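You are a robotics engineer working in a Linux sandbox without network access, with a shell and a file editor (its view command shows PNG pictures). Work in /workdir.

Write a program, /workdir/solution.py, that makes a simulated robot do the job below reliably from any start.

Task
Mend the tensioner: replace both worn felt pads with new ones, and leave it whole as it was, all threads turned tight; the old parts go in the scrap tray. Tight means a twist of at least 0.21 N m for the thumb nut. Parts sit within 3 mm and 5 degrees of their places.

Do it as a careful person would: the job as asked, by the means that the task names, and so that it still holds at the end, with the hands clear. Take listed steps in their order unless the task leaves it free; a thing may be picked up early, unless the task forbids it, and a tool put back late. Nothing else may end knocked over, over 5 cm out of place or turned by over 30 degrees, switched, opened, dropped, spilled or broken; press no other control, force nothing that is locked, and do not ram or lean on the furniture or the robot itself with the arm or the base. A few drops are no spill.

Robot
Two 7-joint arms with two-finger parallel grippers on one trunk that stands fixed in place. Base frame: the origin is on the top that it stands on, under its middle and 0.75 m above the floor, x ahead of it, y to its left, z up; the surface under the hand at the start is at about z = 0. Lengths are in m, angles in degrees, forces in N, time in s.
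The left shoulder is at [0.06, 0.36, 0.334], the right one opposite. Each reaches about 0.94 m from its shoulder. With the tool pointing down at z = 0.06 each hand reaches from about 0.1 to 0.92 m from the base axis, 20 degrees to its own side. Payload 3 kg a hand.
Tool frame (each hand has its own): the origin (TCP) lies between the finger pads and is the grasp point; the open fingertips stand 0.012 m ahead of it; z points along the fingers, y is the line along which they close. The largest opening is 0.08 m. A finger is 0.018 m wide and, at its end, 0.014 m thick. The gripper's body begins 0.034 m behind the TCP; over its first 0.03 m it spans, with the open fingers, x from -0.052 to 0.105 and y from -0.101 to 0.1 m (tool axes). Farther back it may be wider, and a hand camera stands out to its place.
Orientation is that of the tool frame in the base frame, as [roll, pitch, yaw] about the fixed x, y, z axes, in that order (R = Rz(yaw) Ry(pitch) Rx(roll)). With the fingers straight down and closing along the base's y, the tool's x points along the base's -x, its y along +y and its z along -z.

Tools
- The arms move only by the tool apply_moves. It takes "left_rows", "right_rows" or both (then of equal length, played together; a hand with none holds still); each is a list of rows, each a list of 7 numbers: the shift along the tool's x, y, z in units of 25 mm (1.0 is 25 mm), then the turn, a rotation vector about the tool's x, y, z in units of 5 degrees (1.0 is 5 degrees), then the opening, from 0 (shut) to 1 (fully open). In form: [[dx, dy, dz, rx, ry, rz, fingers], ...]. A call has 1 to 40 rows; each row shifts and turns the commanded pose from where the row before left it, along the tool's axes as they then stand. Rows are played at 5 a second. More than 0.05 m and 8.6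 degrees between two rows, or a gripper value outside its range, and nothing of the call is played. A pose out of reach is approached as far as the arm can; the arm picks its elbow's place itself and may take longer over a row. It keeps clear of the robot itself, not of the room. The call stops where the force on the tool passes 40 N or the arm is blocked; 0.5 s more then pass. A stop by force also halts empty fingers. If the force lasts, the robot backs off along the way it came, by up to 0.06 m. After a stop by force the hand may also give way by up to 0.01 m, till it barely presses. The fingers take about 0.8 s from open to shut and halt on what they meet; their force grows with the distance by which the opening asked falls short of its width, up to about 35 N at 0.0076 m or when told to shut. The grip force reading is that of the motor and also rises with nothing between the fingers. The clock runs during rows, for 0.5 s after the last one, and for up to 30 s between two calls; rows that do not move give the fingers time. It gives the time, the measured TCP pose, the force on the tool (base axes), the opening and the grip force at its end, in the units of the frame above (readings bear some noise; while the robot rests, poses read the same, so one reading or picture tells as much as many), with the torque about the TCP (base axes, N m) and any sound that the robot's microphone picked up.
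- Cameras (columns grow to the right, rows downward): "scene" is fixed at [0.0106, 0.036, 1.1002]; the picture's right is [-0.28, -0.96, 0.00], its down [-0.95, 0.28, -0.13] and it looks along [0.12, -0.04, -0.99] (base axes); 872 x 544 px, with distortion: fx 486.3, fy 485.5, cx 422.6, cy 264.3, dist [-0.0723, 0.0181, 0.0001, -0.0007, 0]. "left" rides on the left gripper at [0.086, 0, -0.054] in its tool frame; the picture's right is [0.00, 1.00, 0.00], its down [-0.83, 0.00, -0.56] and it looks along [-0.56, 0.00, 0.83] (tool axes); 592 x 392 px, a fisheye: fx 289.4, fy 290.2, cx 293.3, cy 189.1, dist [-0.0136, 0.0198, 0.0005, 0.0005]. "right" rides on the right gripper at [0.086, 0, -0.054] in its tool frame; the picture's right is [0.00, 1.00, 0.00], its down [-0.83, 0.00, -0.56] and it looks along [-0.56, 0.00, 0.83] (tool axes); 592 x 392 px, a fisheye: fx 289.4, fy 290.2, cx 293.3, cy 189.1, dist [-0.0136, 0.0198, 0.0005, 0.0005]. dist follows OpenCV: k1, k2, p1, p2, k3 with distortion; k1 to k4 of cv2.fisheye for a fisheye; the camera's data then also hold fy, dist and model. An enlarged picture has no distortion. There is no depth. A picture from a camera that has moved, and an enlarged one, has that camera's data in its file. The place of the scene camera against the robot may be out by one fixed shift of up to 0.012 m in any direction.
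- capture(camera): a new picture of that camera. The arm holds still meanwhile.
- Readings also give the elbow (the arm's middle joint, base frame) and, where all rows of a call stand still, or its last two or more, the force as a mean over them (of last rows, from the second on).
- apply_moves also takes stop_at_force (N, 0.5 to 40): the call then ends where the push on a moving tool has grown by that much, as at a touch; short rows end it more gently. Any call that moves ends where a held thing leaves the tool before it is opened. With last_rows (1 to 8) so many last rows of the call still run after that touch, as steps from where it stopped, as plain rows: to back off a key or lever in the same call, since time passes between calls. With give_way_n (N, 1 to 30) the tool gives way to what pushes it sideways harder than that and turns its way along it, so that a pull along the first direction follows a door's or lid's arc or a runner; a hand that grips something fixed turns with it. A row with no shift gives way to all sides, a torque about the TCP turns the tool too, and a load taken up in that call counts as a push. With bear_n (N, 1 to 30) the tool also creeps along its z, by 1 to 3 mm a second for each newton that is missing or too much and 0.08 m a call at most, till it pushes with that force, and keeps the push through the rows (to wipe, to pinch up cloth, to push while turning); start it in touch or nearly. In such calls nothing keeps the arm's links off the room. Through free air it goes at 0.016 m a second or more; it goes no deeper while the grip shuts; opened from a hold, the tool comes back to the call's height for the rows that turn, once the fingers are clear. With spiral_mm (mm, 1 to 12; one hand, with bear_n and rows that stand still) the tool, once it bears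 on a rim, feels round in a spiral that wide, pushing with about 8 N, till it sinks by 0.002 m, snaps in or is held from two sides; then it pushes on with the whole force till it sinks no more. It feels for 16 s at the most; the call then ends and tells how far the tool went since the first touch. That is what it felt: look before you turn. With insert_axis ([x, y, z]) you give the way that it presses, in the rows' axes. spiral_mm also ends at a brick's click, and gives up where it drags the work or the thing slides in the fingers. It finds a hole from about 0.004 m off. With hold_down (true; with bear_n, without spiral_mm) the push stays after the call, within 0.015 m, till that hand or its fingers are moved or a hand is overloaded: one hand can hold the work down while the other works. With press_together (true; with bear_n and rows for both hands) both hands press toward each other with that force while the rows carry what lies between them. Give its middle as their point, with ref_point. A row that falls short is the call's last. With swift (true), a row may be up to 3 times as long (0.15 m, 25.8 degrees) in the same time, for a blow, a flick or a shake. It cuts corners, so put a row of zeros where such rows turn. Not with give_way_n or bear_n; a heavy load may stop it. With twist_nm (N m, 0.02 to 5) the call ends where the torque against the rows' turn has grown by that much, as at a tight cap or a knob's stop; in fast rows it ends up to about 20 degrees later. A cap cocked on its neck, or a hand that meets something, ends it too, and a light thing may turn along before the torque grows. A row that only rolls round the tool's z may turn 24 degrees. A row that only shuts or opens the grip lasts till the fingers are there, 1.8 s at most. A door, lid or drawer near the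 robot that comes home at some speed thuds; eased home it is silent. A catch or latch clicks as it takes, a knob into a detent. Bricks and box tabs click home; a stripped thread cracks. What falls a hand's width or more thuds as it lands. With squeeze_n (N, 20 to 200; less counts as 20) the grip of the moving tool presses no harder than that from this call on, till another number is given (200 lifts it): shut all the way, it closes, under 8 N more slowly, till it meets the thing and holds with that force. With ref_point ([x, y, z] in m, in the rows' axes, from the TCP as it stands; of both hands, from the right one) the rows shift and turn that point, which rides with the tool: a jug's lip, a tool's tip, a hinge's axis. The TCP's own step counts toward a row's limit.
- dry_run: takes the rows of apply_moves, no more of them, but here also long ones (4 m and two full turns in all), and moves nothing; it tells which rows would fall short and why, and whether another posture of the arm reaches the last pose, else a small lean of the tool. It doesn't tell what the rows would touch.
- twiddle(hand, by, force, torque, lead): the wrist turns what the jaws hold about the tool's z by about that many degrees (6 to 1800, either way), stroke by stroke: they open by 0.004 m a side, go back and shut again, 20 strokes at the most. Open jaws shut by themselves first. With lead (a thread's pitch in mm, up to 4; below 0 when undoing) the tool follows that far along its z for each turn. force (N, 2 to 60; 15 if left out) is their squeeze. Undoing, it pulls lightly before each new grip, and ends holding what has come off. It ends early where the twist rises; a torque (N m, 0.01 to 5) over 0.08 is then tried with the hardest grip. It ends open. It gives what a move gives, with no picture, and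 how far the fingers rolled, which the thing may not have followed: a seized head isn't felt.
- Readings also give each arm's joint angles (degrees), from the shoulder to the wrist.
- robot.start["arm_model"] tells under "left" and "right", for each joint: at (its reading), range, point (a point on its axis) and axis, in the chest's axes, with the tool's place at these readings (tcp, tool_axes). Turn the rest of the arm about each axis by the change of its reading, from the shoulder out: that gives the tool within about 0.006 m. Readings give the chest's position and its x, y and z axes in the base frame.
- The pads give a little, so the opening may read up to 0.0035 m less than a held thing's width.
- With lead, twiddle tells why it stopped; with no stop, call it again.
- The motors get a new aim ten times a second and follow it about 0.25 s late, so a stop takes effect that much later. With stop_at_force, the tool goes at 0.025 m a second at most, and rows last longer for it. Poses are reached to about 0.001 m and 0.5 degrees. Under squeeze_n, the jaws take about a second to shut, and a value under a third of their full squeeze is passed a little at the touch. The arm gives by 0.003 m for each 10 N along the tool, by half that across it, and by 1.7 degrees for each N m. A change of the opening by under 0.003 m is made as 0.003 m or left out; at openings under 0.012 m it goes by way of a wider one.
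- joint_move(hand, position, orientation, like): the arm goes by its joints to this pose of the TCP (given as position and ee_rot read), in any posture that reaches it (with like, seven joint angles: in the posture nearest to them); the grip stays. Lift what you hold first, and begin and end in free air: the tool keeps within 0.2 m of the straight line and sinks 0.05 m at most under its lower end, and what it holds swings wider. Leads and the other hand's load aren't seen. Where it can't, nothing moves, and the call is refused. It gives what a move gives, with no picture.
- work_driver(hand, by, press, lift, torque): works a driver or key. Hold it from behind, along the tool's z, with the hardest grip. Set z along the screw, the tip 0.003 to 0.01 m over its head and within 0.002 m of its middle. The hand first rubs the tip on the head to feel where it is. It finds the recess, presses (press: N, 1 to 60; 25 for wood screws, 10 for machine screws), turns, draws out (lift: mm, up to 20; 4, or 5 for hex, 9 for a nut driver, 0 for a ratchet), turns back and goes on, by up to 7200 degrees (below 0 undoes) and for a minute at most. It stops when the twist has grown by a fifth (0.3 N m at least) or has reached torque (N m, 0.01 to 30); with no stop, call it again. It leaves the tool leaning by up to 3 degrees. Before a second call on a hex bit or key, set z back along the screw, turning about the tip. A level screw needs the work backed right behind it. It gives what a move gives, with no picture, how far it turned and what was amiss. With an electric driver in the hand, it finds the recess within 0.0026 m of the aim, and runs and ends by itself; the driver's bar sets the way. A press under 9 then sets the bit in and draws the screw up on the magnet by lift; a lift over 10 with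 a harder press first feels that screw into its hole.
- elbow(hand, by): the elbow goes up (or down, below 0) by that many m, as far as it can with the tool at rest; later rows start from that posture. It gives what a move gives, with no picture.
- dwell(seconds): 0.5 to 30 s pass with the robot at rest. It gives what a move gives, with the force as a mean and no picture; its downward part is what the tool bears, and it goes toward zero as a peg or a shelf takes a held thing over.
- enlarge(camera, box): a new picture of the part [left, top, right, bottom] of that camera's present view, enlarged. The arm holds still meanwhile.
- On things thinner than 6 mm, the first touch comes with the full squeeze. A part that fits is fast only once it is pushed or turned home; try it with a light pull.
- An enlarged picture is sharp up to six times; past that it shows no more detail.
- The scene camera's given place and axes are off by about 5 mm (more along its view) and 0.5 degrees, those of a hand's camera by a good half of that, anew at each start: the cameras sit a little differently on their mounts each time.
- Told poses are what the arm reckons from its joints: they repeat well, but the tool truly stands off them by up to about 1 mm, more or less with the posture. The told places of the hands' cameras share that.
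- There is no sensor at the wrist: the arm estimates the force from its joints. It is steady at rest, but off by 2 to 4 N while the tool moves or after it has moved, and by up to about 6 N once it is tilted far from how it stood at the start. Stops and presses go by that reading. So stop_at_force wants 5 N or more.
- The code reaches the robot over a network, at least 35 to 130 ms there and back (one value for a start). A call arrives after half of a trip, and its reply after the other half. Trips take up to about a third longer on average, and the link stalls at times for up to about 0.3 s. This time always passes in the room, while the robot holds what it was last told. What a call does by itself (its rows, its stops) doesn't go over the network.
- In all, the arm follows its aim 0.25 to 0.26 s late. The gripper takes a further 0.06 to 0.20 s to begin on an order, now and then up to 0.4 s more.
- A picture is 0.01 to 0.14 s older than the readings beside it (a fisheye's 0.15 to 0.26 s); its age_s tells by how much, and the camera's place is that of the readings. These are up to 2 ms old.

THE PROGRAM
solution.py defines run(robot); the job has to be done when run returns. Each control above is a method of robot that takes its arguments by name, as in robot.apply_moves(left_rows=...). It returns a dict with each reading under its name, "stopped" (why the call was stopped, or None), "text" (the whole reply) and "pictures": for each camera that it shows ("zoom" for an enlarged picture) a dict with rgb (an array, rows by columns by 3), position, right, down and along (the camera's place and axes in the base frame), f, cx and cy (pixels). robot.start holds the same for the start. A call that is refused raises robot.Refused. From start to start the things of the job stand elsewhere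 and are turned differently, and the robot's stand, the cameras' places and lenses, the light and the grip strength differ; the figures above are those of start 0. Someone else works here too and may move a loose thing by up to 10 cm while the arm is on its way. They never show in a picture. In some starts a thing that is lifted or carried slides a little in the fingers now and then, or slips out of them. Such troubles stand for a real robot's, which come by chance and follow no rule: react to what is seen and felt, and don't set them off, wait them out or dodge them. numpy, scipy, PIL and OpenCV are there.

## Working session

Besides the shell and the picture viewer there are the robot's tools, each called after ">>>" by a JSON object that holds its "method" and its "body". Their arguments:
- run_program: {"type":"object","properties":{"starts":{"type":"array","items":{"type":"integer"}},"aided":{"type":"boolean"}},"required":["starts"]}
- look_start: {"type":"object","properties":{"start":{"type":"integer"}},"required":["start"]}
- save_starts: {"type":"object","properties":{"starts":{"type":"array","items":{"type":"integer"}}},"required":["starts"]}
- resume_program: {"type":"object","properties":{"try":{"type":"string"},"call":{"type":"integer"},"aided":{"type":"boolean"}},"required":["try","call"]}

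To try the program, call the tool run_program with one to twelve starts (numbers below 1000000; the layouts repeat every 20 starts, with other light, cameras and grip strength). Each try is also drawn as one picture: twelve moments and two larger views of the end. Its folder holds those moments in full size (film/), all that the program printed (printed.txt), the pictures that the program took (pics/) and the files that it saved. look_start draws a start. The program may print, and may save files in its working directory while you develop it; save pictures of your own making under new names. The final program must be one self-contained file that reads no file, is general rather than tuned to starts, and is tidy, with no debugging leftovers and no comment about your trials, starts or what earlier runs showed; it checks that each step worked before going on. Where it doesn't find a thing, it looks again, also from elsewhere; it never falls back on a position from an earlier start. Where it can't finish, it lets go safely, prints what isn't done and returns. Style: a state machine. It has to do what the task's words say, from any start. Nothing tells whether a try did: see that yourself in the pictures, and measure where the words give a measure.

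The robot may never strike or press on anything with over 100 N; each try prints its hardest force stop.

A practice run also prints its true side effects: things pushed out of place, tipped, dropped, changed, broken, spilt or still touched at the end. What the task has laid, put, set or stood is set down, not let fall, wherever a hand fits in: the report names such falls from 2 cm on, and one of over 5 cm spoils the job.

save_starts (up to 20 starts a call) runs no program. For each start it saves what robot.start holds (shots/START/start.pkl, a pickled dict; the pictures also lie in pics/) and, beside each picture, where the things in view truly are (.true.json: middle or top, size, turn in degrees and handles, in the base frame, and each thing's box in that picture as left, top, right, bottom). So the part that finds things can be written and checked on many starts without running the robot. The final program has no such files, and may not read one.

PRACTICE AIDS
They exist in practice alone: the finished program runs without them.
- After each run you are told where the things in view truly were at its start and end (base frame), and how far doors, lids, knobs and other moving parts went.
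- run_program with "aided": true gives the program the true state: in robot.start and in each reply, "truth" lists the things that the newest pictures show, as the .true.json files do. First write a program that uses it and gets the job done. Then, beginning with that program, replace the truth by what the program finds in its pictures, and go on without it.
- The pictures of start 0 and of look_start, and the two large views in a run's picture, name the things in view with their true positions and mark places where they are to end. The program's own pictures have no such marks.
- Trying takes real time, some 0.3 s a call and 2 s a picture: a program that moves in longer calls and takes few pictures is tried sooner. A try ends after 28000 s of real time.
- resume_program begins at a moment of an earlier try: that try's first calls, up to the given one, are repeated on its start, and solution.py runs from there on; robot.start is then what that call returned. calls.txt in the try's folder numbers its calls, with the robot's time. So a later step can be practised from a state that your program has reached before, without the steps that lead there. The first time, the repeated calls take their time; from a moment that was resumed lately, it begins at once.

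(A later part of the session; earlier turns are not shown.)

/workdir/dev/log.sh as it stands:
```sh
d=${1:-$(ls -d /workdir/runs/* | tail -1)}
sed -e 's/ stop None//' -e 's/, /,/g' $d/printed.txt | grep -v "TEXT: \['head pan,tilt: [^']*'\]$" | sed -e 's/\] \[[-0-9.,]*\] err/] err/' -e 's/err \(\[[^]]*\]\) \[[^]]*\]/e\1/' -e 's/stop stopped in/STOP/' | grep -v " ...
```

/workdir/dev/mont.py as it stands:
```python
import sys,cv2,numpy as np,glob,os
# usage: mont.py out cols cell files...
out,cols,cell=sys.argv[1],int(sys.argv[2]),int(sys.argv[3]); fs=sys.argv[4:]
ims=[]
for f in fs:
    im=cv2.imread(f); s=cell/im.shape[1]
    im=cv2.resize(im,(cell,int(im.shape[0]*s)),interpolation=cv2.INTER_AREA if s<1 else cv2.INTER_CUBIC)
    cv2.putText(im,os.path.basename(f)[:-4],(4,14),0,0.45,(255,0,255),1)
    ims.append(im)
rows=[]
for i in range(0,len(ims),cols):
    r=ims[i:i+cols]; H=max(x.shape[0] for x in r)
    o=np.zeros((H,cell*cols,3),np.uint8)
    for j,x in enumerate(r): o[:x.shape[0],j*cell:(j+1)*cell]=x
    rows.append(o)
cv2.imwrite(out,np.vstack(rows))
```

```bash
cd /workdir; cat dev/e6.py | head -70; bash dev/log.sh runs/010_start1 | sed 's/ q \[[^]]*\]//' | sed 's/ M \[[^]]*\]//' | cut -c1-150 | sed -n 1,62p; python dev/mont.py /tmp/m.png 4 440 runs/009_start1/worn0_heldz.png runs/010_start1/worn0_gripz.png runs/010_start1/new0_inz.png runs/010_start1/new1_inz.png
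```

```text
h = 'right'
def find(b, name):
    r = b.r.capture(camera=h)
    return [t for t in r['truth'] if t['name'] == name and 'centre' in t]
def must(b):
    if b.last['stopped']: raise RuntimeError('stopped')
def setdown(b, xy, z, R, og, name):
    b.go(h, [xy[0], xy[1], 0.08], R); must(b)
    b.go(h, [xy[0], xy[1], z + 0.008], R); must(b)
    b.go(h, [xy[0], xy[1], z - 0.006], R, step=0.002, stop_at_force=6)
    b.fingers(h, og)
    b.go(h, [xy[0], xy[1], 0.11], R); must(b)
    b.snap(h, name + '_parked')
def run(robot):
    b = Bot(robot)
    print(robot.start.keys())
    x, y = 0.287, -0.02
    R = down(-90)
    for name, zt, w, g in (('worn1', 0.048, 0.028, 0.026), ('worn0', 0.038, 0.028, 0.025)):
        b.go(h, [x, y, 0.125], R, grip=(w + 0.012) / 0.08)
        b.snap(h, name + '_onz', [180, 60, 410, 290])
        b.go(h, [x, y, 0.085], R)
        b.go(h, [x, y, zt + 0.0045], R, step=0.005, stop_at_force=8); must(b)
        b.fingers(h, g / 0.08)
        b.snap(h, name + '_gripz', [180, 140, 410, 370])
        b.go(h, [x, y, zt + 0.015], step=0.005, stop_at_force=12); must(b)
        b.go(h, [x, y, 0.105], step=0.005, stop_at_force=12); must(b)
        b.snap(h, name + '_held'); b.snap(h, name + '_heldz', [180, 140, 410, 370])
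        Rl = Rot.from_euler('y', 10, degrees=True).as_matrix() @ R
        b.go(h, [0.34, -0.15, 0.11], Rl)
        setdown(b, (0.332, y - 0.27), 0.0205 if name == 'worn1' else 0.0305, Rl, (w + 0.008) / 0.08, name)
        b.go(h, [0.34, -0.15, 0.125], R)
        b.call(h, 'elbow', hand=h, by=0.2)
        b.fingers(h, 0.5)
    b.go(h, [x, y, 0.125], R, grip=0.6)
    b.snap(h, 'bare'); b.snap(h, 'barez', [180, 60, 410, 290])
    b.go(h, [x, y, 0.125], down(-170))
    b.snap(h, 'bare2z', [180, 60, 410, 290])
    b.go(h, [x, y, 0.125], R)
    for name, pos, yaw, w, g, zb in (('new0', (0.374, 0.242), -72, 0.028, 0.026 / 0.08, 0.028), ('new1', (0.207, 0.12), -106, 0.028, 0.026 / 0.08, 0.038), ('plate', (0.27, 0.311), -90, 0.036, 0, 0.048), ('guard', (0.29, 0.18), -90, 0.044, 0, 0.056)):
        kind = {'n': 'felt pad', 'p': 'pressure plate', 'g': 'wire guard'}[name[0]]
        for z in (0.125, 0.06, 0.035):
            b.go(h, [*pos, z], down(yaw), grip=(w + 0.02) / 0.08); must(b)
            t = min(find(b, kind), key=lambda t: np.hypot(t['centre'][0] - pos[0], t['centre'][1] - pos[1]))
            print('TRUTH', t['centre'], t['yaw']); pos = t['centre'][:2]
            b.snap(h, f'{name}_at{int(z*1000)}')
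        b.go(h, [*pos, 0.0145], down(yaw), step=0.005, stop_at_force=8); must(b)
        b.fingers(h, g)
        b.go(h, [*pos, 0.11], down(yaw)); must(b)
        b.go(h, [x, y, 0.105], R); must(b)
        b.snap(h, name + '_overz', [180, 140, 410, 370])
        b.go(h, [x, y, zb + 0.011], R, step=0.005, stop_at_force=8)
        b.snap(h, name + '_inz', [180, 140, 410, 370])
        b.fingers(h, (w + 0.012) / 0.08)
        b.go(h, [x, y, 0.125], R); must(b)
        r = b.snap(h, name + '_donez', [180, 60, 410, 290]); b.last['truth'] = r['truth']; b.truth([kind])
dict_keys(['stopped','text','t','left_position','left_ee_rot','left_contact_force','left_moment','left_opening','left_finger_force','left_joint angles
 r t 271.3 [0.2865,-0.0198,0.1254] e[-0.5  0.2  0.4] F [-1.9,-1.8,2.5] op 0.0403 0.1
 r t 272.2 [0.287,-0.02,0.0854] e[0.  0.  0.4] F [-1.4,-0.9,2.0] op 0.0403 0.0
 r t 274.2 [0.2867,-0.0193,0.0532] e[-0.3  0.7  0.7] F [-1.6,-1.7,1.5] op 0.0403 0.1
   TEXT: ['head pan,tilt: [-14.6,67.1]','stopped in row 1 (right hand): the held thing left the tool; the commanded pose is now the measured one']
 r t 275.4 [0.2867,-0.0193,0.0533] e[0. 0. 0.] F [-1.7,-1.9,1.8] op 0.0254 4.9 STOP row 1 (right hand): the held thing left the tool; the commanded po
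 r t 276.5 [0.2865,-0.0203,0.0631] e[-0.5 -0.3  0.1] F [-2.2,-0.7,0.1] op 0.0254 4.6
 r t 278.9 [0.2871,-0.0205,0.1048] e[ 0.1 -0.5 -0.2] F [-1.3,-0.1,0.7] op 0.0254 4.5
 r t 280.4 [0.3398,-0.1507,0.1103] e[-0.2 -0.7  0.3] F [-1.2,-0.4,1.5] op 0.0254 4.0
 r t 281.8 [0.3314,-0.2906,0.0808] e[-0.6 -0.6  0.8] F [-1.0,-1.9,0.5] op 0.0254 5.0
 r t 282.8 [0.332,-0.2903,0.0284] e[ 0.  -0.3 -0.1] F [-1.5,-1.8,-0.1] op 0.0254 5.1
 r t 284.7 [0.3324,-0.2908,0.0205] e[0. 0. 0.] F [-0.4,-2.3,0.6] op 0.0254 4.4 STOP row 6 (right hand): the force on the tool changed by as much as wa
 r t 285.7 [0.3323,-0.2907,0.0216] e[-0.1  0.1  1.1] F [0.6,-3.7,3.6] op 0.0365 0.1
 r t 286.9 [0.3314,-0.2894,0.1095] e[-0.6  0.6 -0.5] F [-1.9,-1.0,0.8] op 0.0365 0.1
 r t 288.5 [0.3393,-0.1493,0.1258] e[-0.7  0.7  0.8] F [-0.2,-1.1,2.0] op 0.0365 0.0
elbow r t 289.4 [0.3392,-0.1496,0.1256] e[-0.8  0.4  0.6] F [-0.2,-1.0,2.1] op 0.0365 0.1
 r t 290.7 [0.3392,-0.1496,0.1256] e[-0.8  0.4  0.6] F [-0.3,-1.1,2.1] op 0.0405 0.1
 r t 292.0 [0.2858,-0.0187,0.1259] e[-1.2  1.3  0.9] F [-0.5,-0.6,1.7] op 0.0405 0.1
 r t 293.1 [0.2866,-0.0196,0.0855] e[-0.4  0.4  0.5] F [-1.3,-1.2,0.5] op 0.0405 0.0
 r t 295.5 [0.2867,-0.019,0.0433] e[-0.3  1.   0.8] F [-1.4,0.0,1.2] op 0.0405 0.0
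   TEXT: ['head pan,tilt: [-14.6,67.1]','stopped in row 1 (right hand): the held thing left the tool; the commanded pose is now the measured one']
 r t 296.7 [0.2869,-0.019,0.0434] e[0. 0. 0.] F [-0.7,-0.2,1.5] op 0.025 5.9 STOP row 1 (right hand): the held thing left the tool; the commanded pose
 r t 297.8 [0.2865,-0.0201,0.0528] e[-0.5 -0.1 -0.2] F [-0.9,-0.9,1.1] op 0.025 6.5
 r t 300.6 [0.2864,-0.0201,0.1041] e[-0.6 -0.1 -0.9] F [-1.3,-1.6,0.1] op 0.025 6.1
 r t 302.2 [0.3389,-0.1505,0.1091] e[-1.1 -0.5 -0.9] F [-0.2,-0.6,2.1] op 0.025 6.1
 r t 303.6 [0.331,-0.2907,0.0796] e[-1.  -0.7 -0.4] F [-0.4,-0.3,1.9] op 0.025 6.2
 r t 304.6 [0.3317,-0.2902,0.0381] e[-0.3 -0.2 -0.4] F [-1.7,-1.6,0.4] op 0.025 5.7
 r t 306.6 [0.3316,-0.2905,0.0308] e[0. 0. 0.] F [-2.6,-1.6,1.8] op 0.025 6.4 STOP row 6 (right hand): the force on the tool changed by as much as was
 r t 307.5 [0.3316,-0.2905,0.0309] e[0.  0.  0.1] F [-2.7,-1.6,1.2] op 0.0359 0.1
 r t 308.6 [0.3321,-0.2898,0.1104] e[0.1 0.2 0.4] F [-0.3,-2.3,2.0] op 0.0359 0.2
 r t 310.2 [0.3399,-0.1494,0.1252] e[-0.1  0.6  0.2] F [-1.8,-2.8,2.1] op 0.0359 0.0
elbow r t 311.5 [0.3398,-0.1494,0.1252] e[-0.2  0.6  0.2] F [-2.0,-2.7,1.8] op 0.0359 0.1
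 r t 312.5 [0.3398,-0.1494,0.1251] e[-0.2  0.6  0.1] F [-2.0,-2.6,1.9] op 0.0399 0.0
 r t 313.9 [0.2871,-0.0195,0.1251] e[0.1 0.5 0.1] F [-0.6,-2.1,0.7] op 0.0479 0.0
 r t 316.9 [0.2872,-0.02,0.1251] e[ 0.2 -0.   0.1] F [-1.3,-2.1,1.2] op 0.0479 0.1
 r t 319.8 [0.2876,-0.0196,0.1247] e[ 0.6  0.4 -0.3] F [-1.6,-1.2,0.4] op 0.0479 0.0
 r t 321.9 [0.3744,0.2424,0.1256] e[0.4 0.4 0.6] F [-1.5,-1.8,2.8] op 0.0479 0.0
TRUTH [0.374,0.242,0.005] 108.0
 r t 323.1 [0.3741,0.242,0.0603] e[0.1 0.  0.3] F [-0.9,-0.8,3.1] op 0.0479 0.1
TRUTH [0.374,0.242,0.005] 108.0
 r t 324.0 [0.3749,0.2417,0.0354] e[ 0.9 -0.3  0.4] F [-0.7,-1.1,1.7] op 0.0479 0.0
TRUTH [0.374,0.242,0.005] 108.0
 r t 325.9 [0.3748,0.2419,0.0154] e[ 0.8 -0.1  0.9] F [-1.2,0.4,2.3] op 0.0479 0.1
 r t 326.9 [0.3748,0.2419,0.0153] e[ 0.8 -0.1  0.8] F [-1.3,0.5,2.3] op 0.0265 1.8
 r t 328.2 [0.3743,0.2424,0.1107] e[0.3 0.4 0.7] F [-0.3,-0.4,0.0] op 0.0265 2.5
 r t 330.2 [0.2875,-0.0206,0.1051] e[ 0.5 -0.6  0.1] F [-1.6,-2.3,-0.1] op 0.0265 2.3
 r t 333.7 [0.2875,-0.0197,0.0401] e[0.5 0.3 1.1] F [-1.3,-3.8,5.9] op 0.0265 2.5
 r t 335.2 [0.2874,-0.0197,0.04] e[0.4 0.3 1. ] F [-0.2,-2.9,1.9] op 0.0403 0.0
 r t 336.5 [0.2872,-0.0199,0.1256] e[0.2 0.1 0.6] F [-1.4,-1.6,1.1] op 0.0403 0.0
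   TRUTH felt pad [0.288,-0.019,0.033] 90.0 0
   TRUTH felt pad [0.207,0.12,0.005] -106.0 0
 r t 338.2 [0.2069,0.1206,0.1248] e[-0.1  0.6 -0.2] F [-1.5,-1.0,1.6] op 0.0483 0.0
TRUTH [0.207,0.12,0.005] -106.0
 r t 339.4 [0.208,0.1207,0.0606] e[1.  0.7 0.6] F [-1.0,-0.2,0.5] op 0.0483 0.0
TRUTH [0.207,0.12,0.005] -106.0
 r t 340.3 [0.2072,0.1205,0.0356] e[0.2 0.5 0.6] F [-0.6,0.1,0.8] op 0.0483 0.0
TRUTH [0.207,0.12,0.005] -106.0
 r t 342.1 [0.2073,0.1206,0.0152] e[0.3 0.6 0.7] F [-1.0,-1.6,1.2] op 0.0483 0.1
 r t 343.3 [0.2086,0.1204,0.0155] e[1.6 0.4 1. ] F [-1.3,-1.8,1.3] op 0.0254 5.0
 r t 344.5 [0.2071,0.1198,0.11] e[ 0.1 -0.2 -0. ] F [-1.2,-1.2,1.7] op 0.0254 4.2
 r t 346.2 [0.2878,-0.0208,0.1049] e[ 0.8 -0.8 -0.1] F [-0.7,-2.1,-0.2] op 0.0254 4.9
 r t 349.6 [0.2872,-0.0197,0.0513] e[0. 0. 0.] F [-1.2,-1.1,1.1] op 0.0254 4.9 STOP row 12 (right hand): the force on the tool changed by as much as w
```

View /tmp/m.png

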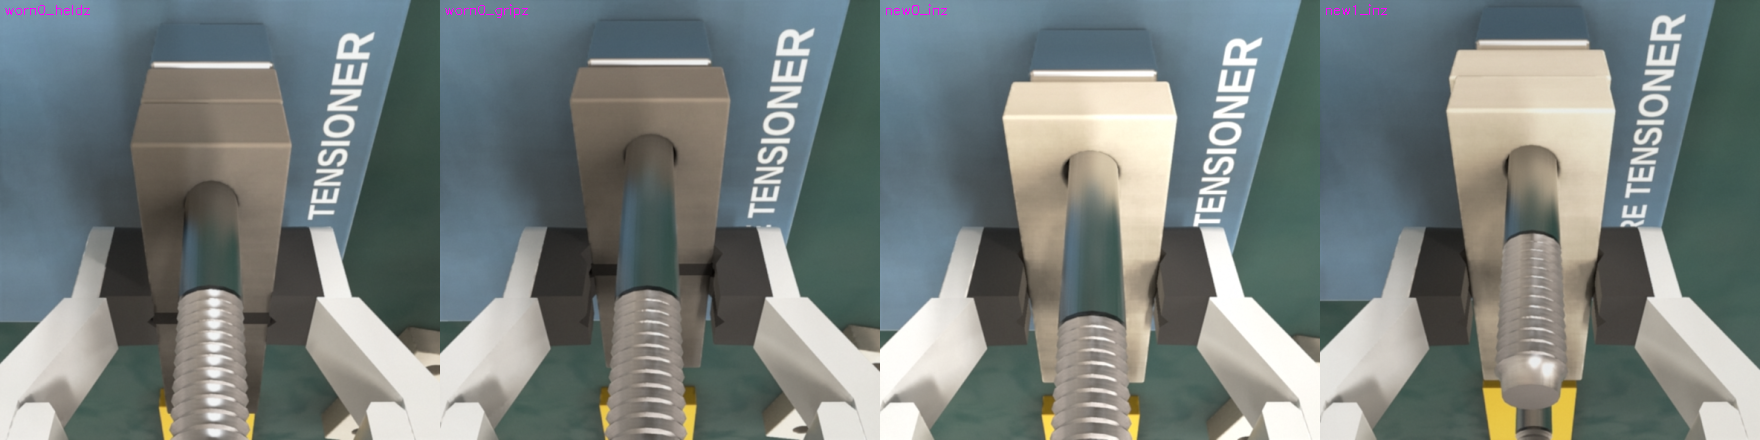

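```bash
cd /workdir/runs; python ../dev/mont.py /tmp/m.png 4 450 014_start*/A.png 014_start10[0-3]/B.png 014_start10[4-7]/raw1.png
```

```text
(no output)
```

View /tmp/m.png

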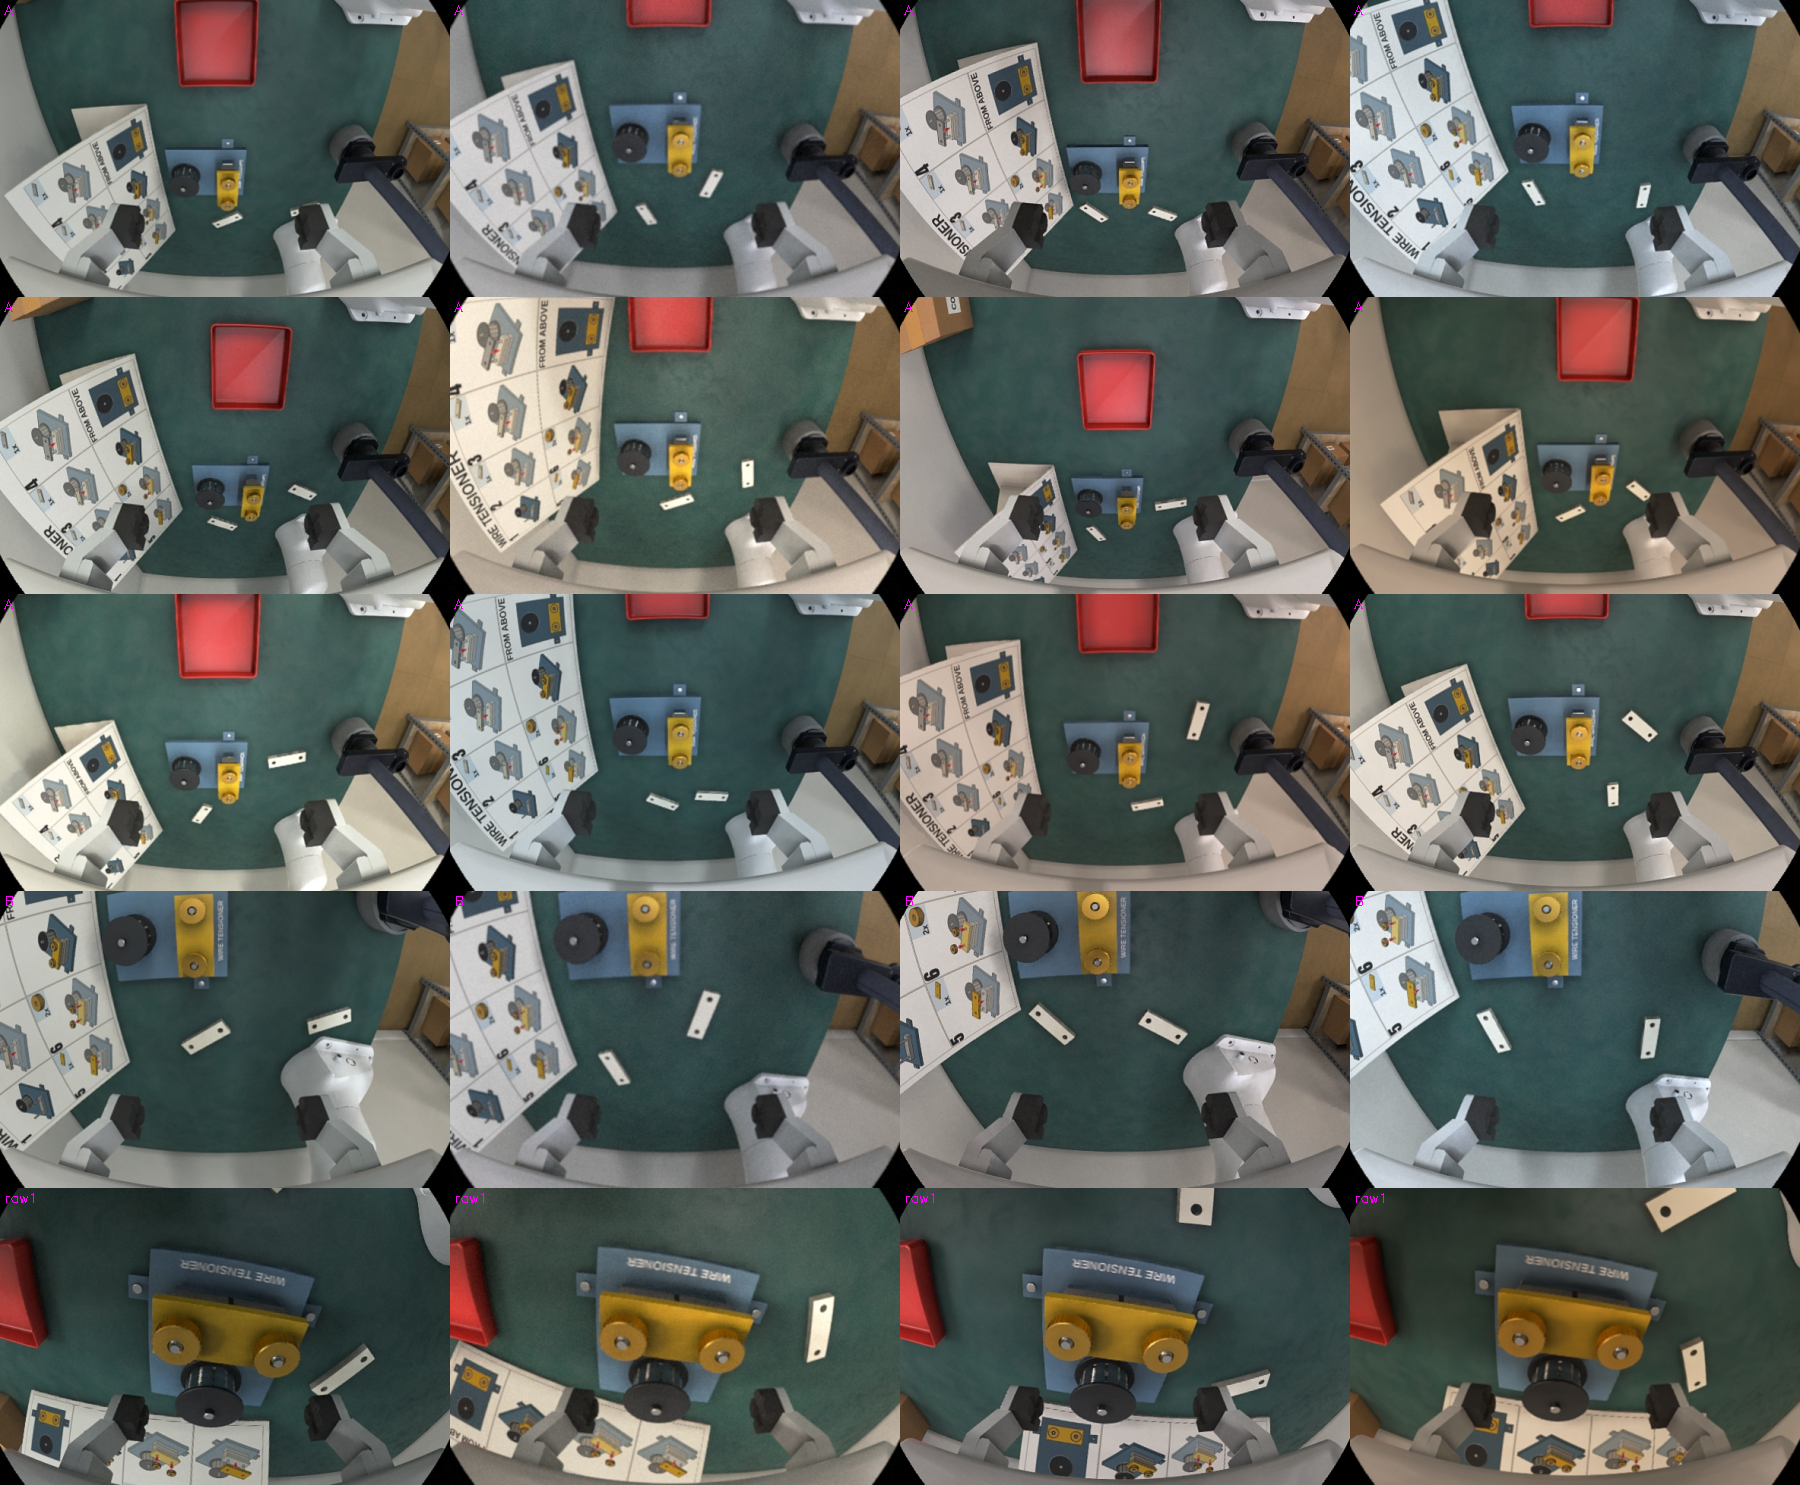

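```bash
mkdir -p /workdir/dev/src; cd /workdir/dev; cat > stats.py <<'EOF'
import pickle,glob,numpy as np,cv2
def proj(P,pts):
    A=np.array([P['right'],P['down'],P['along']]); c=(np.atleast_2d(pts)-P['position'])@A.T
    r=np.hypot(c[:,0],c[:,1]); th=np.arctan2(r,c[:,2]); k=P['dist']; t2=th*th
    d=th*(1+t2*(k[0]+t2*(k[1]+t2*(k[2]+t2*k[3]))))/r
    return np.c_[P['cx']+P['f']*d*c[:,0],P['cy']+P['fy']*d*c[:,1]]
for f in sorted(glob.glob('../runs/014_*/A.pkl')):
  for name in ('A','raw2'):
    P=pickle.load(open(f.replace('A.pkl',name+'.pkl'),'rb')); im=P['rgb'].astype(float)
    T=[t for t in P['truth'] if t['name']=='wire guard' and 'centre' in t][0]['centre']
    w=np.median(im[-10:-2,240:350].reshape(-1,3),axis=0)
    def col(p,r=1):
        u,v=proj(P,p)[0].round().astype(int)
        if not(2<u<589 and 2<v<389): return ' '*17
        c=im[v-r:v+r+1,u-r:u+r+1].reshape(-1,3).mean(0)/w
        return '%5.2f %5.2f %4.2f|'%(np.log(c[0]/c[1]),np.log(c[2]/c[1]),c[1])
    pad=[t for t in P['truth'] if t['name']=='felt pad' and 'centre' in t]
    x,y,_=T
    print(f[11:19],name[:1],w.round(),'mat',col([x-.1,y-.08,0],3),col([x-.06,y+.06,0],3),'guard',col([x+.015,y-.005,.064]),'nut',col([x+.01,y-.032,.08]),'base',col([x+.045,y-.055,.01]),'pad',col(np.array(pad[-1]['centre'])+[0,0,.005]) if pad else '','tray',col([x+.02,y-.24,0.004]))
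EOF
python stats.py
```

```text
_start10 A [147. 148. 142.] mat -0.33  0.02 0.53| -0.37  0.01 0.51| guard  0.24 -0.99 0.94| nut  0.25 -0.73 0.84| base -0.26  0.22 0.81| pad  0.00 -0.02 1.37| tray  0.81  0.07 0.57|
_start10 r [54. 71. 68.] mat -0.05 -0.00 0.82| -0.07  0.02 0.95| guard  0.49 -1.44 1.17| nut  0.51 -0.97 0.98| base  0.02  0.18 1.26| pad  0.27 -0.02 2.71| tray                  
_start10 A [138. 138. 138.] mat -0.30  0.01 0.56| -0.36  0.00 0.54| guard  0.22 -1.08 1.15| nut  0.24 -0.76 1.10| base -0.25  0.21 0.86| pad  0.01 -0.01 1.58| tray  0.93  0.05 0.51|
_start10 r [50. 66. 64.] mat -0.02  0.02 0.92| -0.08  0.03 1.07| guard  0.52 -1.33 1.55| nut  0.55 -0.86 1.10| base  0.02  0.22 1.55| pad  0.29  0.01 3.11| tray                  
_start10 A [141. 137. 132.] mat -0.31  0.03 0.63| -0.35  0.02 0.58| guard  0.20 -1.19 1.23| nut  0.27 -0.80 1.01| base -0.25  0.23 0.92| pad  0.00  0.00 1.56| tray  0.62  0.08 0.71|
_start10 r [67. 86. 83.] mat -0.00 -0.00 0.76| -0.05  0.01 0.97| guard  0.51 -1.21 1.08| nut  0.53 -0.95 0.90| base  0.05  0.17 1.03| pad  0.29 -0.01 2.68| tray                  
_start10 A [156. 164. 167.] mat -0.30  0.01 0.49| -0.35  0.01 0.50| guard  0.22 -1.11 0.98| nut  0.25 -0.78 0.94| base -0.25  0.21 0.77| pad  0.02 -0.03 1.39| tray  0.93  0.03 0.45|
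_start10 r [63. 84. 84.] mat -0.06 -0.01 0.83| -0.12  0.02 1.02| guard  0.49 -1.29 1.39| nut  0.49 -0.83 1.06| base  0.01  0.20 1.45| pad  0.26  0.06 0.58| tray                  
_start10 A [149. 150. 142.] mat -0.35  0.03 0.44| -0.38  0.02 0.44| guard  0.22 -1.21 0.93| nut  0.24 -0.79 0.73| base -0.28  0.23 0.78| pad -0.00 -0.00 1.31| tray  0.85  0.08 0.54|
_start10 r [53. 70. 66.] mat -0.09  0.00 0.65| -0.07  0.03 0.83| guard  0.50 -1.25 1.25| nut  0.53 -0.97 0.99| base  0.03  0.19 1.25| pad  0.28 -0.02 2.57| tray                  
_start10 A [174. 163. 147.] mat -0.29  0.02 0.58| -0.36  0.00 0.61| guard  0.17 -1.31 1.22| nut  0.24 -0.86 1.04| base -0.25  0.20 0.89| pad -0.07  0.03 1.56| tray  0.85  0.04 0.51|
_start10 r [65. 79. 70.] mat -0.06 -0.01 0.74| -0.09  0.03 1.02| guard  0.47 -1.43 1.25| nut  0.51 -1.03 0.87| base  0.01  0.22 1.14| pad  0.25  0.01 2.85| tray                  
_start10 A [137. 128. 123.] mat -0.40  0.02 0.58| -0.41  0.02 0.54| guard  0.20 -1.06 0.96| nut  0.19 -0.55 0.92| base -0.29  0.23 0.86| pad -0.05  0.01 1.46| tray  0.79  0.11 0.73|
_start10 r [93. 89. 83.] mat -0.31 -0.00 0.56| -0.34  0.05 0.66| guard  0.25 -1.39 1.01| nut  0.25 -0.92 0.76| base -0.23  0.20 0.99| pad  0.01  0.00 1.87| tray                  
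_start10 A [151. 133. 116.] mat -0.32  0.01 0.59| -0.37 -0.01 0.54| guard  0.20 -1.30 1.20| nut  0.25 -0.80 0.98| base -0.25  0.20 0.90| pad -0.02 -0.03 1.60| tray  0.81  0.03 0.58|
_start10 r [124. 109.  96.] mat -0.31 -0.04 0.48| -0.34 -0.03 0.56| guard  0.22 -1.55 0.80| nut  0.24 -1.07 0.57| base -0.26  0.16 0.68| pad -0.01 -0.07 1.74| tray                  
_start10 A [193. 190. 173.] mat -0.33  0.03 0.52| -0.37  0.03 0.50| guard  0.18 -1.22 1.04| nut  0.27 -0.81 0.83| base -0.26  0.24 0.81| pad -0.02  0.04 1.34| tray  0.82  0.08 0.54|
_start10 r [75. 95. 87.] mat -0.05 -0.00 0.83| -0.09  0.02 0.98| guard  0.49 -1.35 1.38| nut  0.48 -0.87 1.04| base  0.01  0.18 1.32| pad  0.26 -0.03 2.26| tray                  
_start11 A [149. 156. 158.] mat -0.33 -0.01 0.46| -0.39 -0.02 0.49| guard  0.23 -1.20 0.96| nut  0.25 -0.80 0.90| base -0.25  0.20 0.75| pad  0.01 -0.04 1.34| tray  0.97  0.03 0.44|
_start11 r [149. 154. 156.] mat -0.32 -0.03 0.45| -0.39 -0.02 0.54| guard  0.23 -1.37 0.84| nut  0.23 -0.91 0.57| base -0.26  0.18 0.78| pad -0.01 -0.04 1.43| tray                  
_start11 A [166. 150. 140.] mat -0.32 -0.00 0.47| -0.36 -0.00 0.47| guard  0.23 -1.23 0.94| nut  0.25 -0.80 0.81| base -0.26  0.20 0.76| pad -0.01 -0.02 1.36| tray  1.00  0.02 0.41|
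_start11 r [166. 153. 144.] mat -0.27 -0.02 0.43| -0.33 -0.02 0.46| guard  0.23 -1.40 0.69| nut  0.26 -0.95 0.50| base -0.23  0.16 0.67| pad  0.01 -0.04 1.32| tray                  
_start11 A [132. 126. 119.] mat -0.29  0.01 0.64| -0.35 -0.00 0.64| guard  0.22 -1.16 1.25| nut  0.24 -0.75 1.21| base -0.24  0.19 0.99| pad -0.00 -0.03 1.74| tray  0.89  0.03 0.58|
_start11 r [100.  95.  86.] mat -0.30  0.01 0.65| -0.36  0.04 0.78| guard  0.22 -1.38 1.11| nut  0.24 -0.88 0.79| base -0.25  0.22 1.11| pad  0.01 -0.02 1.94| tray                  
```

```bash
cd /workdir/dev/src; cat > 00_head.py <<'EOF'
"""Mend the wire tensioner: replace its two worn felt pads.

The right arm does the work, guided by its hand camera; the left arm is put out of the way.
Lengths are in metres and angles in degrees unless a name says otherwise.
"""
from dataclasses import dataclass

import cv2
import numpy as np
from scipy.ndimage import grey_dilation
from scipy.spatial.transform import Rotation

EOF
cat > 10_parts.py <<'EOF'

# ---------------------------------------------------------------------------------------------
# The parts
# ---------------------------------------------------------------------------------------------

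@dataclass(frozen=True)
class Kind:
    """Size and look of a part. Its frame lies in the middle of its top, x along its length."""
    name: str
    length: float
    width: float
    height: float
    colour: str
    soft: bool = False


NUT = Kind('thumb nut', 0.030, 0.030, 0.016, 'yellow')
GUARD = Kind('wire guard', 0.102, 0.044, 0.008, 'yellow')
PLATE = Kind('pressure plate', 0.094, 0.036, 0.008, 'grey')
NEW_PAD = Kind('new pad', 0.088, 0.028, 0.010, 'grey', soft=True)
WORN_PAD = Kind('worn pad', 0.088, 0.028, 0.010, 'grey', soft=True)
TRAY = Kind('scrap tray', 0.150, 0.130, 0.028, 'red')

STUD_OFFSET = 0.032
STUD_TOP = 0.081
HOLE_RADIUS = 0.0048
PEDESTAL_TOP = 0.028
GUARD_TOP = 0.064
NUT_TOP = 0.080
THREAD_PITCH = 0.00125
TRAY_FLOOR = 0.004

UP = np.array([0.0, 0.0, 1.0])


def turn(axis, degrees):
    return Rotation.from_euler(axis, degrees, degrees=True).as_matrix()


def wrap(degrees, period=360.0):
    return (degrees + period / 2) % period - period / 2


def direction(degrees):
    return np.array([np.cos(np.radians(degrees)), np.sin(np.radians(degrees)), 0.0])


@dataclass(frozen=True)
class Frame:
    """A position and an orientation."""
    p: np.ndarray
    R: np.ndarray

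    @staticmethod
    def level(x, y, z, yaw=0.0):
        return Frame(np.array([x, y, z], float), turn('z', yaw))

    def __matmul__(self, other):
        return Frame(self.p + self.R @ other.p, self.R @ other.R)

    def inverse(self):
        return Frame(-self.R.T @ self.p, self.R.T)

    def apply(self, points):
        return np.asarray(points) @ self.R.T + self.p

    def nudged(self, step):
        """This frame after a shift and a rotation vector (radians) along its own axes."""
        return self @ Frame(np.array(step[:3], float), Rotation.from_rotvec(step[3:6]).as_matrix())

    def at_height(self, z):
        return Frame(np.array([self.p[0], self.p[1], z]), self.R)

    @property
    def yaw(self):
        return float(np.degrees(np.arctan2(self.R[1, 0], self.R[0, 0])))

    @property
    def tilt(self):
        return float(np.degrees(np.arccos(min(1.0, abs(self.R[2, 2])))))


def apart(a, b):
    """Distance between two points as seen from above."""
    return float(np.hypot(a[0] - b[0], a[1] - b[1]))

EOF
cat > 20_vision.py <<'EOF'

# ---------------------------------------------------------------------------------------------
# Seeing: pictures, outlines, and fitting the one to the other
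# ---------------------------------------------------------------------------------------------

class View:
    """A picture of the hand's fisheye camera. Its mount is an error of the camera's told pose."""

    def __init__(self, picture, mount):
        self.rgb = cv2.GaussianBlur(picture['rgb'].astype(np.float32), (0, 0), 0.7)
        self.told = Frame(np.array(picture['position'], float),
                          np.array([picture['right'], picture['down'], picture['along']], float).T)
        self.focal = np.array([picture['f'], picture['fy']])
        self.centre = np.array([picture['cx'], picture['cy']])
        self.dist = picture['dist']
        self.camera = self.told.nudged(mount)

    def project(self, points, camera=None):
        local = (camera or self.camera).inverse().apply(points)
        off_axis = np.maximum(np.hypot(local[..., 0], local[..., 1]), 1e-9)
        angle = np.arctan2(off_axis, local[..., 2])
        bent = angle * np.polyval([*self.dist[3::-1], 1.0], angle ** 2)
        return self.centre + self.focal * local[..., :2] * (bent / off_axis)[..., None]

    def shows(self, pixels, margin=3):
        rows, columns = self.rgb.shape[:2]
        return ((pixels >= margin) & (pixels < [columns - margin, rows - margin])).all(-1)

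    def colours(self, pixels):
        grid = pixels.reshape(-1, pixels.shape[-2], 2).astype(np.float32)
        values = cv2.remap(self.rgb, grid, None, cv2.INTER_LINEAR, borderMode=cv2.BORDER_REPLICATE)
        return values.reshape(*pixels.shape[:-1], 3)


def segment(a, b, spacing=0.003):
    a, b = np.array(a, float), np.array(b, float)
    length = np.linalg.norm(b - a)
    along = np.linspace(0.0025, length - 0.0025, max(2, int(length / spacing)))[:, None]
    tangent = (b - a) / length
    return a + along * tangent, np.tile(tangent, (len(along), 1))


def arc(x, z, radius, start=0.0, end=360.0, count=16):
    angles = np.radians(start + (end - start) * (np.arange(count) + 0.5) / count)
    cos, sin = np.cos(angles), np.sin(angles)
    return (np.stack([x + radius * cos, radius * sin, np.full(count, z)], 1),
            np.stack([-sin, cos, np.zeros(count)], 1))


def outline(kind, eye):
    """Points and tangents of the edges of a part that show from eye, all in the part's frame."""
    if kind is NUT:
        near = np.degrees(np.arctan2(eye[1], eye[0]))
        edges = [arc(0, -0.0005, 0.0149, count=40), arc(0, 0, 0.0048)]
        if np.hypot(eye[0], eye[1]) > 0.035:
            edges.append(arc(0, -0.0105, 0.0149, near - 60, near + 60, 12))
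    else:
        half = np.array([kind.length / 2, kind.width / 2, 0.0])
        corners = [half * signs for signs in ([1, 1, 0], [-1, 1, 0], [-1, -1, 0], [1, -1, 0])]
        edges = []
        for a, b in zip(corners, corners[1:] + corners[:1]):
            edges.append(segment(a, b))
            middle = (a + b) / 2
            facing = (eye - middle) @ middle / np.linalg.norm(middle) / np.linalg.norm(eye - middle)
            if facing > 0.12 and kind not in (PLATE, TRAY):
                edges.append(segment(a - kind.height * UP, b - kind.height * UP))
        if kind is not TRAY:
            edges += [arc(x, 0, HOLE_RADIUS) for x in (-STUD_OFFSET, STUD_OFFSET)]
    return np.vstack([e[0] for e in edges]), np.vstack([e[1] for e in edges])


def hidden(points, eye, uprights):
    """Which points lie behind one of the upright cylinders (x, y, radius, top) as seen from eye."""
    behind = np.zeros(len(points), bool)
    for x, y, radius, top in uprights:
        reach = np.clip((top - points[:, 2]) / (eye[2] - points[:, 2]), 0, 1)
        ray = (eye - points)[:, :2] * reach[:, None]
        to_axis = np.array([x, y]) - points[:, :2]
        share = np.clip((to_axis * ray).sum(1) / ((ray ** 2).sum(1) + 1e-12), 0, 1)
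        behind |= np.linalg.norm(to_axis - share[:, None] * ray, axis=1) < radius
    return behind


class Edges:
    """How strong an edge a picture has across each point of a part's outline, near a pose."""
    STEP = 0.5
    FAINT = 0.02

    def __init__(self, view, kind, pose, reach, uprights=()):
        eye = view.camera.p
        points, tangents = outline(kind, pose.inverse().apply(eye))
        pixels = view.project(pose.apply(points))
        keep = view.shows(pixels) & ~hidden(pose.apply(points), eye, uprights)
        self.in_view = view.shows(pixels).mean()
        self.view, self.points, self.pixels = view, points[keep], pixels[keep]
        along = view.project(pose.apply(self.points + 1e-4 * tangents[keep])) - self.pixels
        along /= np.linalg.norm(along, axis=1, keepdims=True) + 1e-12
        self.normals = along[:, ::-1] * [-1, 1]
        self.offsets = np.arange(-reach, reach + 0.01, self.STEP)
        self.strength = np.zeros((len(self.points), len(self.offsets)))
        if len(self.points):
            across = np.arange(-reach - 1, reach + 1.01, self.STEP)
            lines = self.pixels[:, None] + across[:, None] * self.normals[:, None]
            profile = np.mean([view.colours(lines + k * along[:, None]) for k in (-1, 0, 1)], axis=0)
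            slope = np.linalg.norm(profile[:, 4:] - profile[:, :-4], axis=2) / 2
            self.strength = slope / (np.linalg.norm(profile, axis=2).mean(1, keepdims=True) + 30)

    def shifts(self, pose, mount=None):
        """How far each point moves across its edge when the pose and the mount change to these."""
        camera = None if mount is None else self.view.told.nudged(mount)
        return ((self.view.project(pose.apply(self.points), camera) - self.pixels) * self.normals).sum(1)

    def peaks(self):
        """For each point the offset of the likeliest edge, and the trust in it."""
        s = self.strength
        inner = s[:, 1:-1]
        worth = (inner >= s[:, :-2]) * (inner > s[:, 2:]) * inner / (inner + 3 * self.FAINT)
        worth = worth * np.exp(-0.5 * (self.offsets[1:-1] / (0.6 * self.offsets[-1])) ** 2)
        rows, best = np.arange(len(s)), worth.argmax(1) + 1
        before, at, after = s[rows, best - 1], s[rows, best], s[rows, best + 1]
        fraction = np.clip((before - after) / np.minimum(2 * (before - 2 * at + after), -1e-9), -0.5, 0.5)
        trust = (worth.max(1) > 0) * at ** 2 / (at ** 2 + (2 * self.FAINT) ** 2)
        return self.offsets[best] + fraction * self.STEP, trust


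def slopes(function, size):
    """Jacobian at zero of a function of a small step."""
    base = function(np.zeros(size))
    return np.stack([(function(step) - base) / 1e-5 for step in np.eye(size) * 1e-5], 1)


def vote(view, kind, pose, spans, uprights=()):
    """Of a grid of poses within spans (three shifts, three turns), the one best on the edges."""
    spans = np.array([*spans[:3], *np.radians(spans[3:])])
    edges = Edges(view, kind, pose, 1, uprights)
    if len(edges.points) < 10:
        return pose
    gain = slopes(lambda step: edges.shifts(pose.nudged(step)), 6)
    sweep = np.abs(gain).max(0) * spans
    edges = Edges(view, kind, pose, min(40, np.ceil(sweep.sum()) + 2), uprights)
    counts = np.minimum(np.ceil(sweep / 1.2), 9).astype(int)
    grid = np.stack(np.meshgrid(*[np.linspace(-s, s, 2 * n + 1) for s, n in zip(spans, counts)]), -1)
    grid = grid.reshape(-1, 6)
    columns = np.rint((grid @ gain.T - edges.offsets[0]) / edges.STEP).astype(int)
    worth = edges.strength / (edges.strength + 3 * edges.FAINT)
    scores = worth[np.arange(len(gain)), np.clip(columns, 0, len(edges.offsets) - 1)].mean(1)
    return pose.nudged(grid[scores.argmax()])


def robust_step(gain, offsets, trust, scatter, so_far):
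    """Least-squares step that brings edge points onto their edges, deaf to stray ones.

    scatter holds how far each unknown is expected to stray, so_far how far it has strayed.
    """
    step, prior = np.zeros(len(scatter)), np.diag(1 / np.maximum(scatter, 1e-9) ** 2)
    for tolerance in (3.0, 1.5, 0.8, 0.6, 0.6):
        weights = trust / (1 + ((offsets - gain @ step) / tolerance) ** 2) ** 2
        step = np.linalg.solve((gain.T * weights) @ gain + prior, (gain.T * weights) @ offsets - prior @ so_far)
    return step


def support(view, kind, pose, uprights=()):
    """The share of a part's outline that lies on an edge of the picture."""
    edges = Edges(view, kind, pose, 2.5, uprights)
    if len(edges.points) < 10 or edges.in_view < 0.6:
        return 0.0
    offsets, trust = edges.peaks()
    return float(np.mean((np.abs(offsets) < 1.0) * np.minimum(1, trust / 0.3)))


def fit(view, kind, pose, scatter, uprights=()):
    """Refine a pose that is right to a few pixels; scatter (shifts, turns) is how unsure it is."""
    scatter = np.array([*scatter[:3], *np.radians(scatter[3:])])
    so_far = np.zeros(6)
    for reach in (4, 3, 2.5):
        edges = Edges(view, kind, pose, reach, uprights)
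        if len(edges.points) < 10:
            break
        gain = slopes(lambda step: edges.shifts(pose.nudged(step)), 6)
        step = robust_step(gain, *edges.peaks(), scatter, so_far)
        pose, so_far = pose.nudged(step), so_far + step
    return pose


def calibrate(views, pose, uprights):
    """The camera's mount and the guard's pose, from pictures of the guard taken from all round."""
    mount, so_far = np.zeros(6), np.zeros(12)
    scatter = np.array([0.01, 0.01, 0.0002, 0, 0, 0.05, 0.003, 0.003, 0.003, 0.006, 0.006, 0.006])
    seen = []
    for view in views:
        view.camera = view.told
        rough = vote(view, GUARD, pose, (0.009, 0.009, 0, 0, 0, 3), uprights(pose))
        rough = vote(view, GUARD, rough, (0.002, 0.002, 0.008, 0, 0, 0), uprights(rough))
        seen.append(fit(view, GUARD, rough, (0.003, 0.003, 0.003, 0.5, 0.5, 1), uprights(rough)))
    for _ in range(4):
        edges = [Edges(view, GUARD, at, 2.5, uprights(at)) for view, at in zip(views, seen)]

        def shifts(step):
            return np.concatenate([e.shifts(pose.nudged(step[:6]), mount + step[6:]) for e in edges])

        offsets, trust = (np.concatenate(column) for column in zip(*[e.peaks() for e in edges]))
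        offsets = offsets - shifts(np.zeros(12))
        gain = slopes(shifts, 12)
        guess = np.linalg.solve((gain.T * trust) @ gain + np.diag(1 / np.maximum(scatter, 1e-9) ** 2),
                                (gain.T * trust) @ offsets - so_far / np.maximum(scatter, 1e-9) ** 2)
        step = guess + robust_step(gain, offsets - gain @ guess, trust, scatter, so_far + guess)
        pose, mount, so_far = pose.nudged(step[:6]), mount + step[6:], so_far + step
        for view in views:
            view.camera = view.told.nudged(mount)
        seen = [pose] * len(views)
    return mount, pose

EOF
cd ..; cat > t_cal.py <<'EOF'
import pickle,glob,sys,time
for f in sorted(glob.glob('src/[012]*.py')): exec(open(f).read())
def draw(view,kind,pose,up=(),s=3,box=None):
    e=Edges(view,kind,pose,2.5,up); im=cv2.resize(view.rgb.astype(np.uint8)[:,:,::-1],None,fx=s,fy=s,interpolation=cv2.INTER_CUBIC).copy()
    o,t=e.peaks()
    for p,oo,tt in zip(e.pixels,o,t): cv2.circle(im,tuple(((p+.5)*s-.5).round().astype(int).tolist()),1,(0,0,255) if abs(oo)>1 or tt<.2 else (255,0,0),-1)
    a=np.maximum((e.pixels.min(0)-20)*s,0).astype(int); b=((e.pixels.max(0)+20)*s).astype(int)
    return im[a[1]:b[1],a[0]:b[0]]
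def nuts(pose): return [(*pose.apply([x,0,0])[:2],0.0165,NUT_TOP) for x in(-STUD_OFFSET,STUD_OFFSET)]
def truth(P,n): return [t for t in P['truth'] if t['name']==n and 'centre' in t]
if __name__=='__main__':
  out={}
  for d in sorted(glob.glob('../runs/014_*')):
    Ps=[pickle.load(open(f'{d}/raw{k}.pkl','rb')) for k in range(4)]
    views=[View(P,np.zeros(6)) for P in Ps]
    T=truth(Ps[0],'wire guard')[0]['centre']
    t0=time.time()
    mount,pose=calibrate(views,Frame.level(T[0]+.003,T[1]-.002,.064,-89),nuts)
    out[d]=mount,pose.p,pose.R
    per=[(fit(v,GUARD,pose,(.003,.003,.003,0,0,1),nuts(pose)).p-pose.p)*1000 for v in views]
    print(d[-3:],(mount[:3]*1000).round(1),np.degrees(mount[3:]).round(2),'err',((pose.p-[T[0],T[1],.064])*1000).round(1),round(pose.yaw,2),[round(support(v,GUARD,pose,nuts(pose)),2) for v in views],np.round(per,1).tolist(),round(time.time()-t0,2))
    if d[-3:] in('100','105'):
        for k,v in enumerate(views): cv2.imwrite(f'/tmp/c{d[-3:]}_{k}.png',draw(v,GUARD,pose,nuts(pose)))
  pickle.dump(out,open('cal014.pkl','wb'))
EOF
python t_cal.py; python mont.py /tmp/m.png 4 440 /tmp/c10[05]_?.png
```

```text
100 [ 1.4 -2.  -2.1] [-0.24  0.28  0.14] err [-0.   0.5 -0. ] -89.88 [0.89, 0.9, 0.88, 0.99] [[0.0, -0.1, 0.0], [-0.1, -0.1, 0.0], [-0.0, 0.1, 0.2], [0.0, -0.0, -0.0]] 0.1
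101 [-2.   0.4 -1.9] [0.52 0.23 0.18] err [-0.1 -3.4 -0. ] -90.16 [0.84, 0.83, 0.86, 0.83] [[0.0, 0.7, 0.6], [0.2, -0.7, -0.3], [-0.0, -0.1, 0.1], [-0.2, 0.9, -0.4]] 0.09
102 [-1.3 -0.3  0.8] [-0.27  0.39  0.28] err [-0.3  0.1  0. ] -90.06 [0.85, 0.9, 0.99, 0.97] [[0.0, -0.0, 0.1], [-0.3, -0.2, 0.3], [-0.0, -0.0, 0.3], [-0.1, -0.1, -0.2]] 0.09
103 [-0.1 -1.2 -1.7] [ 0.22 -0.43 -0.31] err [ 0.8 -2.6 -0. ] -90.08 [0.86, 0.93, 0.89, 0.92] [[-0.1, -0.0, 0.6], [0.4, -0.2, -0.4], [-0.0, -0.1, 0.2], [-0.5, -0.1, -0.9]] 0.09
104 [-2.  -1.5  2.1] [0.05 0.05 0.06] err [-0.5  0.3  0. ] -90.24 [0.86, 0.98, 0.94, 0.96] [[0.0, -0.0, -0.1], [0.1, 0.2, -0.1], [0.0, -0.0, -0.1], [-0.0, 0.0, 0.0]] 0.09
105 [ 0.2  2.  -1.8] [ 0.37 -0.14 -0.12] err [ 0.3 -2.8 -0. ] -90.01 [0.86, 0.94, 0.82, 0.81] [[-0.0, 0.1, 0.9], [0.2, -0.2, -0.3], [-0.0, -0.1, 0.1], [-0.1, 1.7, -0.2]] 0.09
106 [ 2.   1.9 -3.1] [0.32 0.48 0.26] err [ 0.5 -2.6 -0. ] -90.0 [0.96, 0.93, 0.77, 0.84] [[0.1, 0.6, -0.4], [0.2, 0.1, -0.3], [-0.0, -0.5, 0.2], [0.0, 1.2, 0.1]] 0.09
107 [-1.3  5.7 -2.1] [0.53 0.27 0.2 ] err [ 1.5 -0.  -0. ] -89.97 [0.86, 0.85, 0.82, 0.55] [[0.0, 0.7, 0.1], [-0.1, -1.6, 0.2], [-0.0, -0.2, 0.0], [1.5, 0.9, 3.2]] 0.08
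108 [ 1.2 -1.8  3.7] [-0.36 -0.01 -0.05] err [-1.  -0.2  0. ] -89.97 [0.87, 0.94, 0.81, 0.97] [[0.0, -0.0, -0.2], [-0.0, 0.1, -0.2], [0.0, 0.1, 0.4], [-0.0, -0.2, 0.1]] 0.08
116 [ 1.2  2.2 -2.9] [-0.17  0.18  0.08] err [ 0.2  0.1 -0. ] -89.64 [0.88, 0.97, 0.94, 0.99] [[-0.0, -0.1, 0.2], [0.1, 0.0, -0.1], [-0.0, 0.0, 0.1], [-0.1, -0.0, -0.1]] 0.08
118 [ 1.7  2.4 -8.5] [0.45 0.44 0.24] err [-2.3  0.1 -0. ] -89.69 [0.82, 0.46, 0.85, 0.83] [[0.0, 0.9, 0.5], [-0.0, 0.0, 0.1], [-0.0, -0.1, 0.1], [-0.1, -1.3, -0.2]] 0.08
119 [ 0.9  0.9 -1.5] [-0.31  0.26  0.14] err [ 0.9  0.2 -0. ] -90.05 [0.86, 0.81, 0.94, 0.97] [[-0.0, -0.2, 0.0], [-0.1, -0.0, 0.2], [-0.0, -0.1, 0.0], [-0.2, 0.2, -0.3]] 0.08
```

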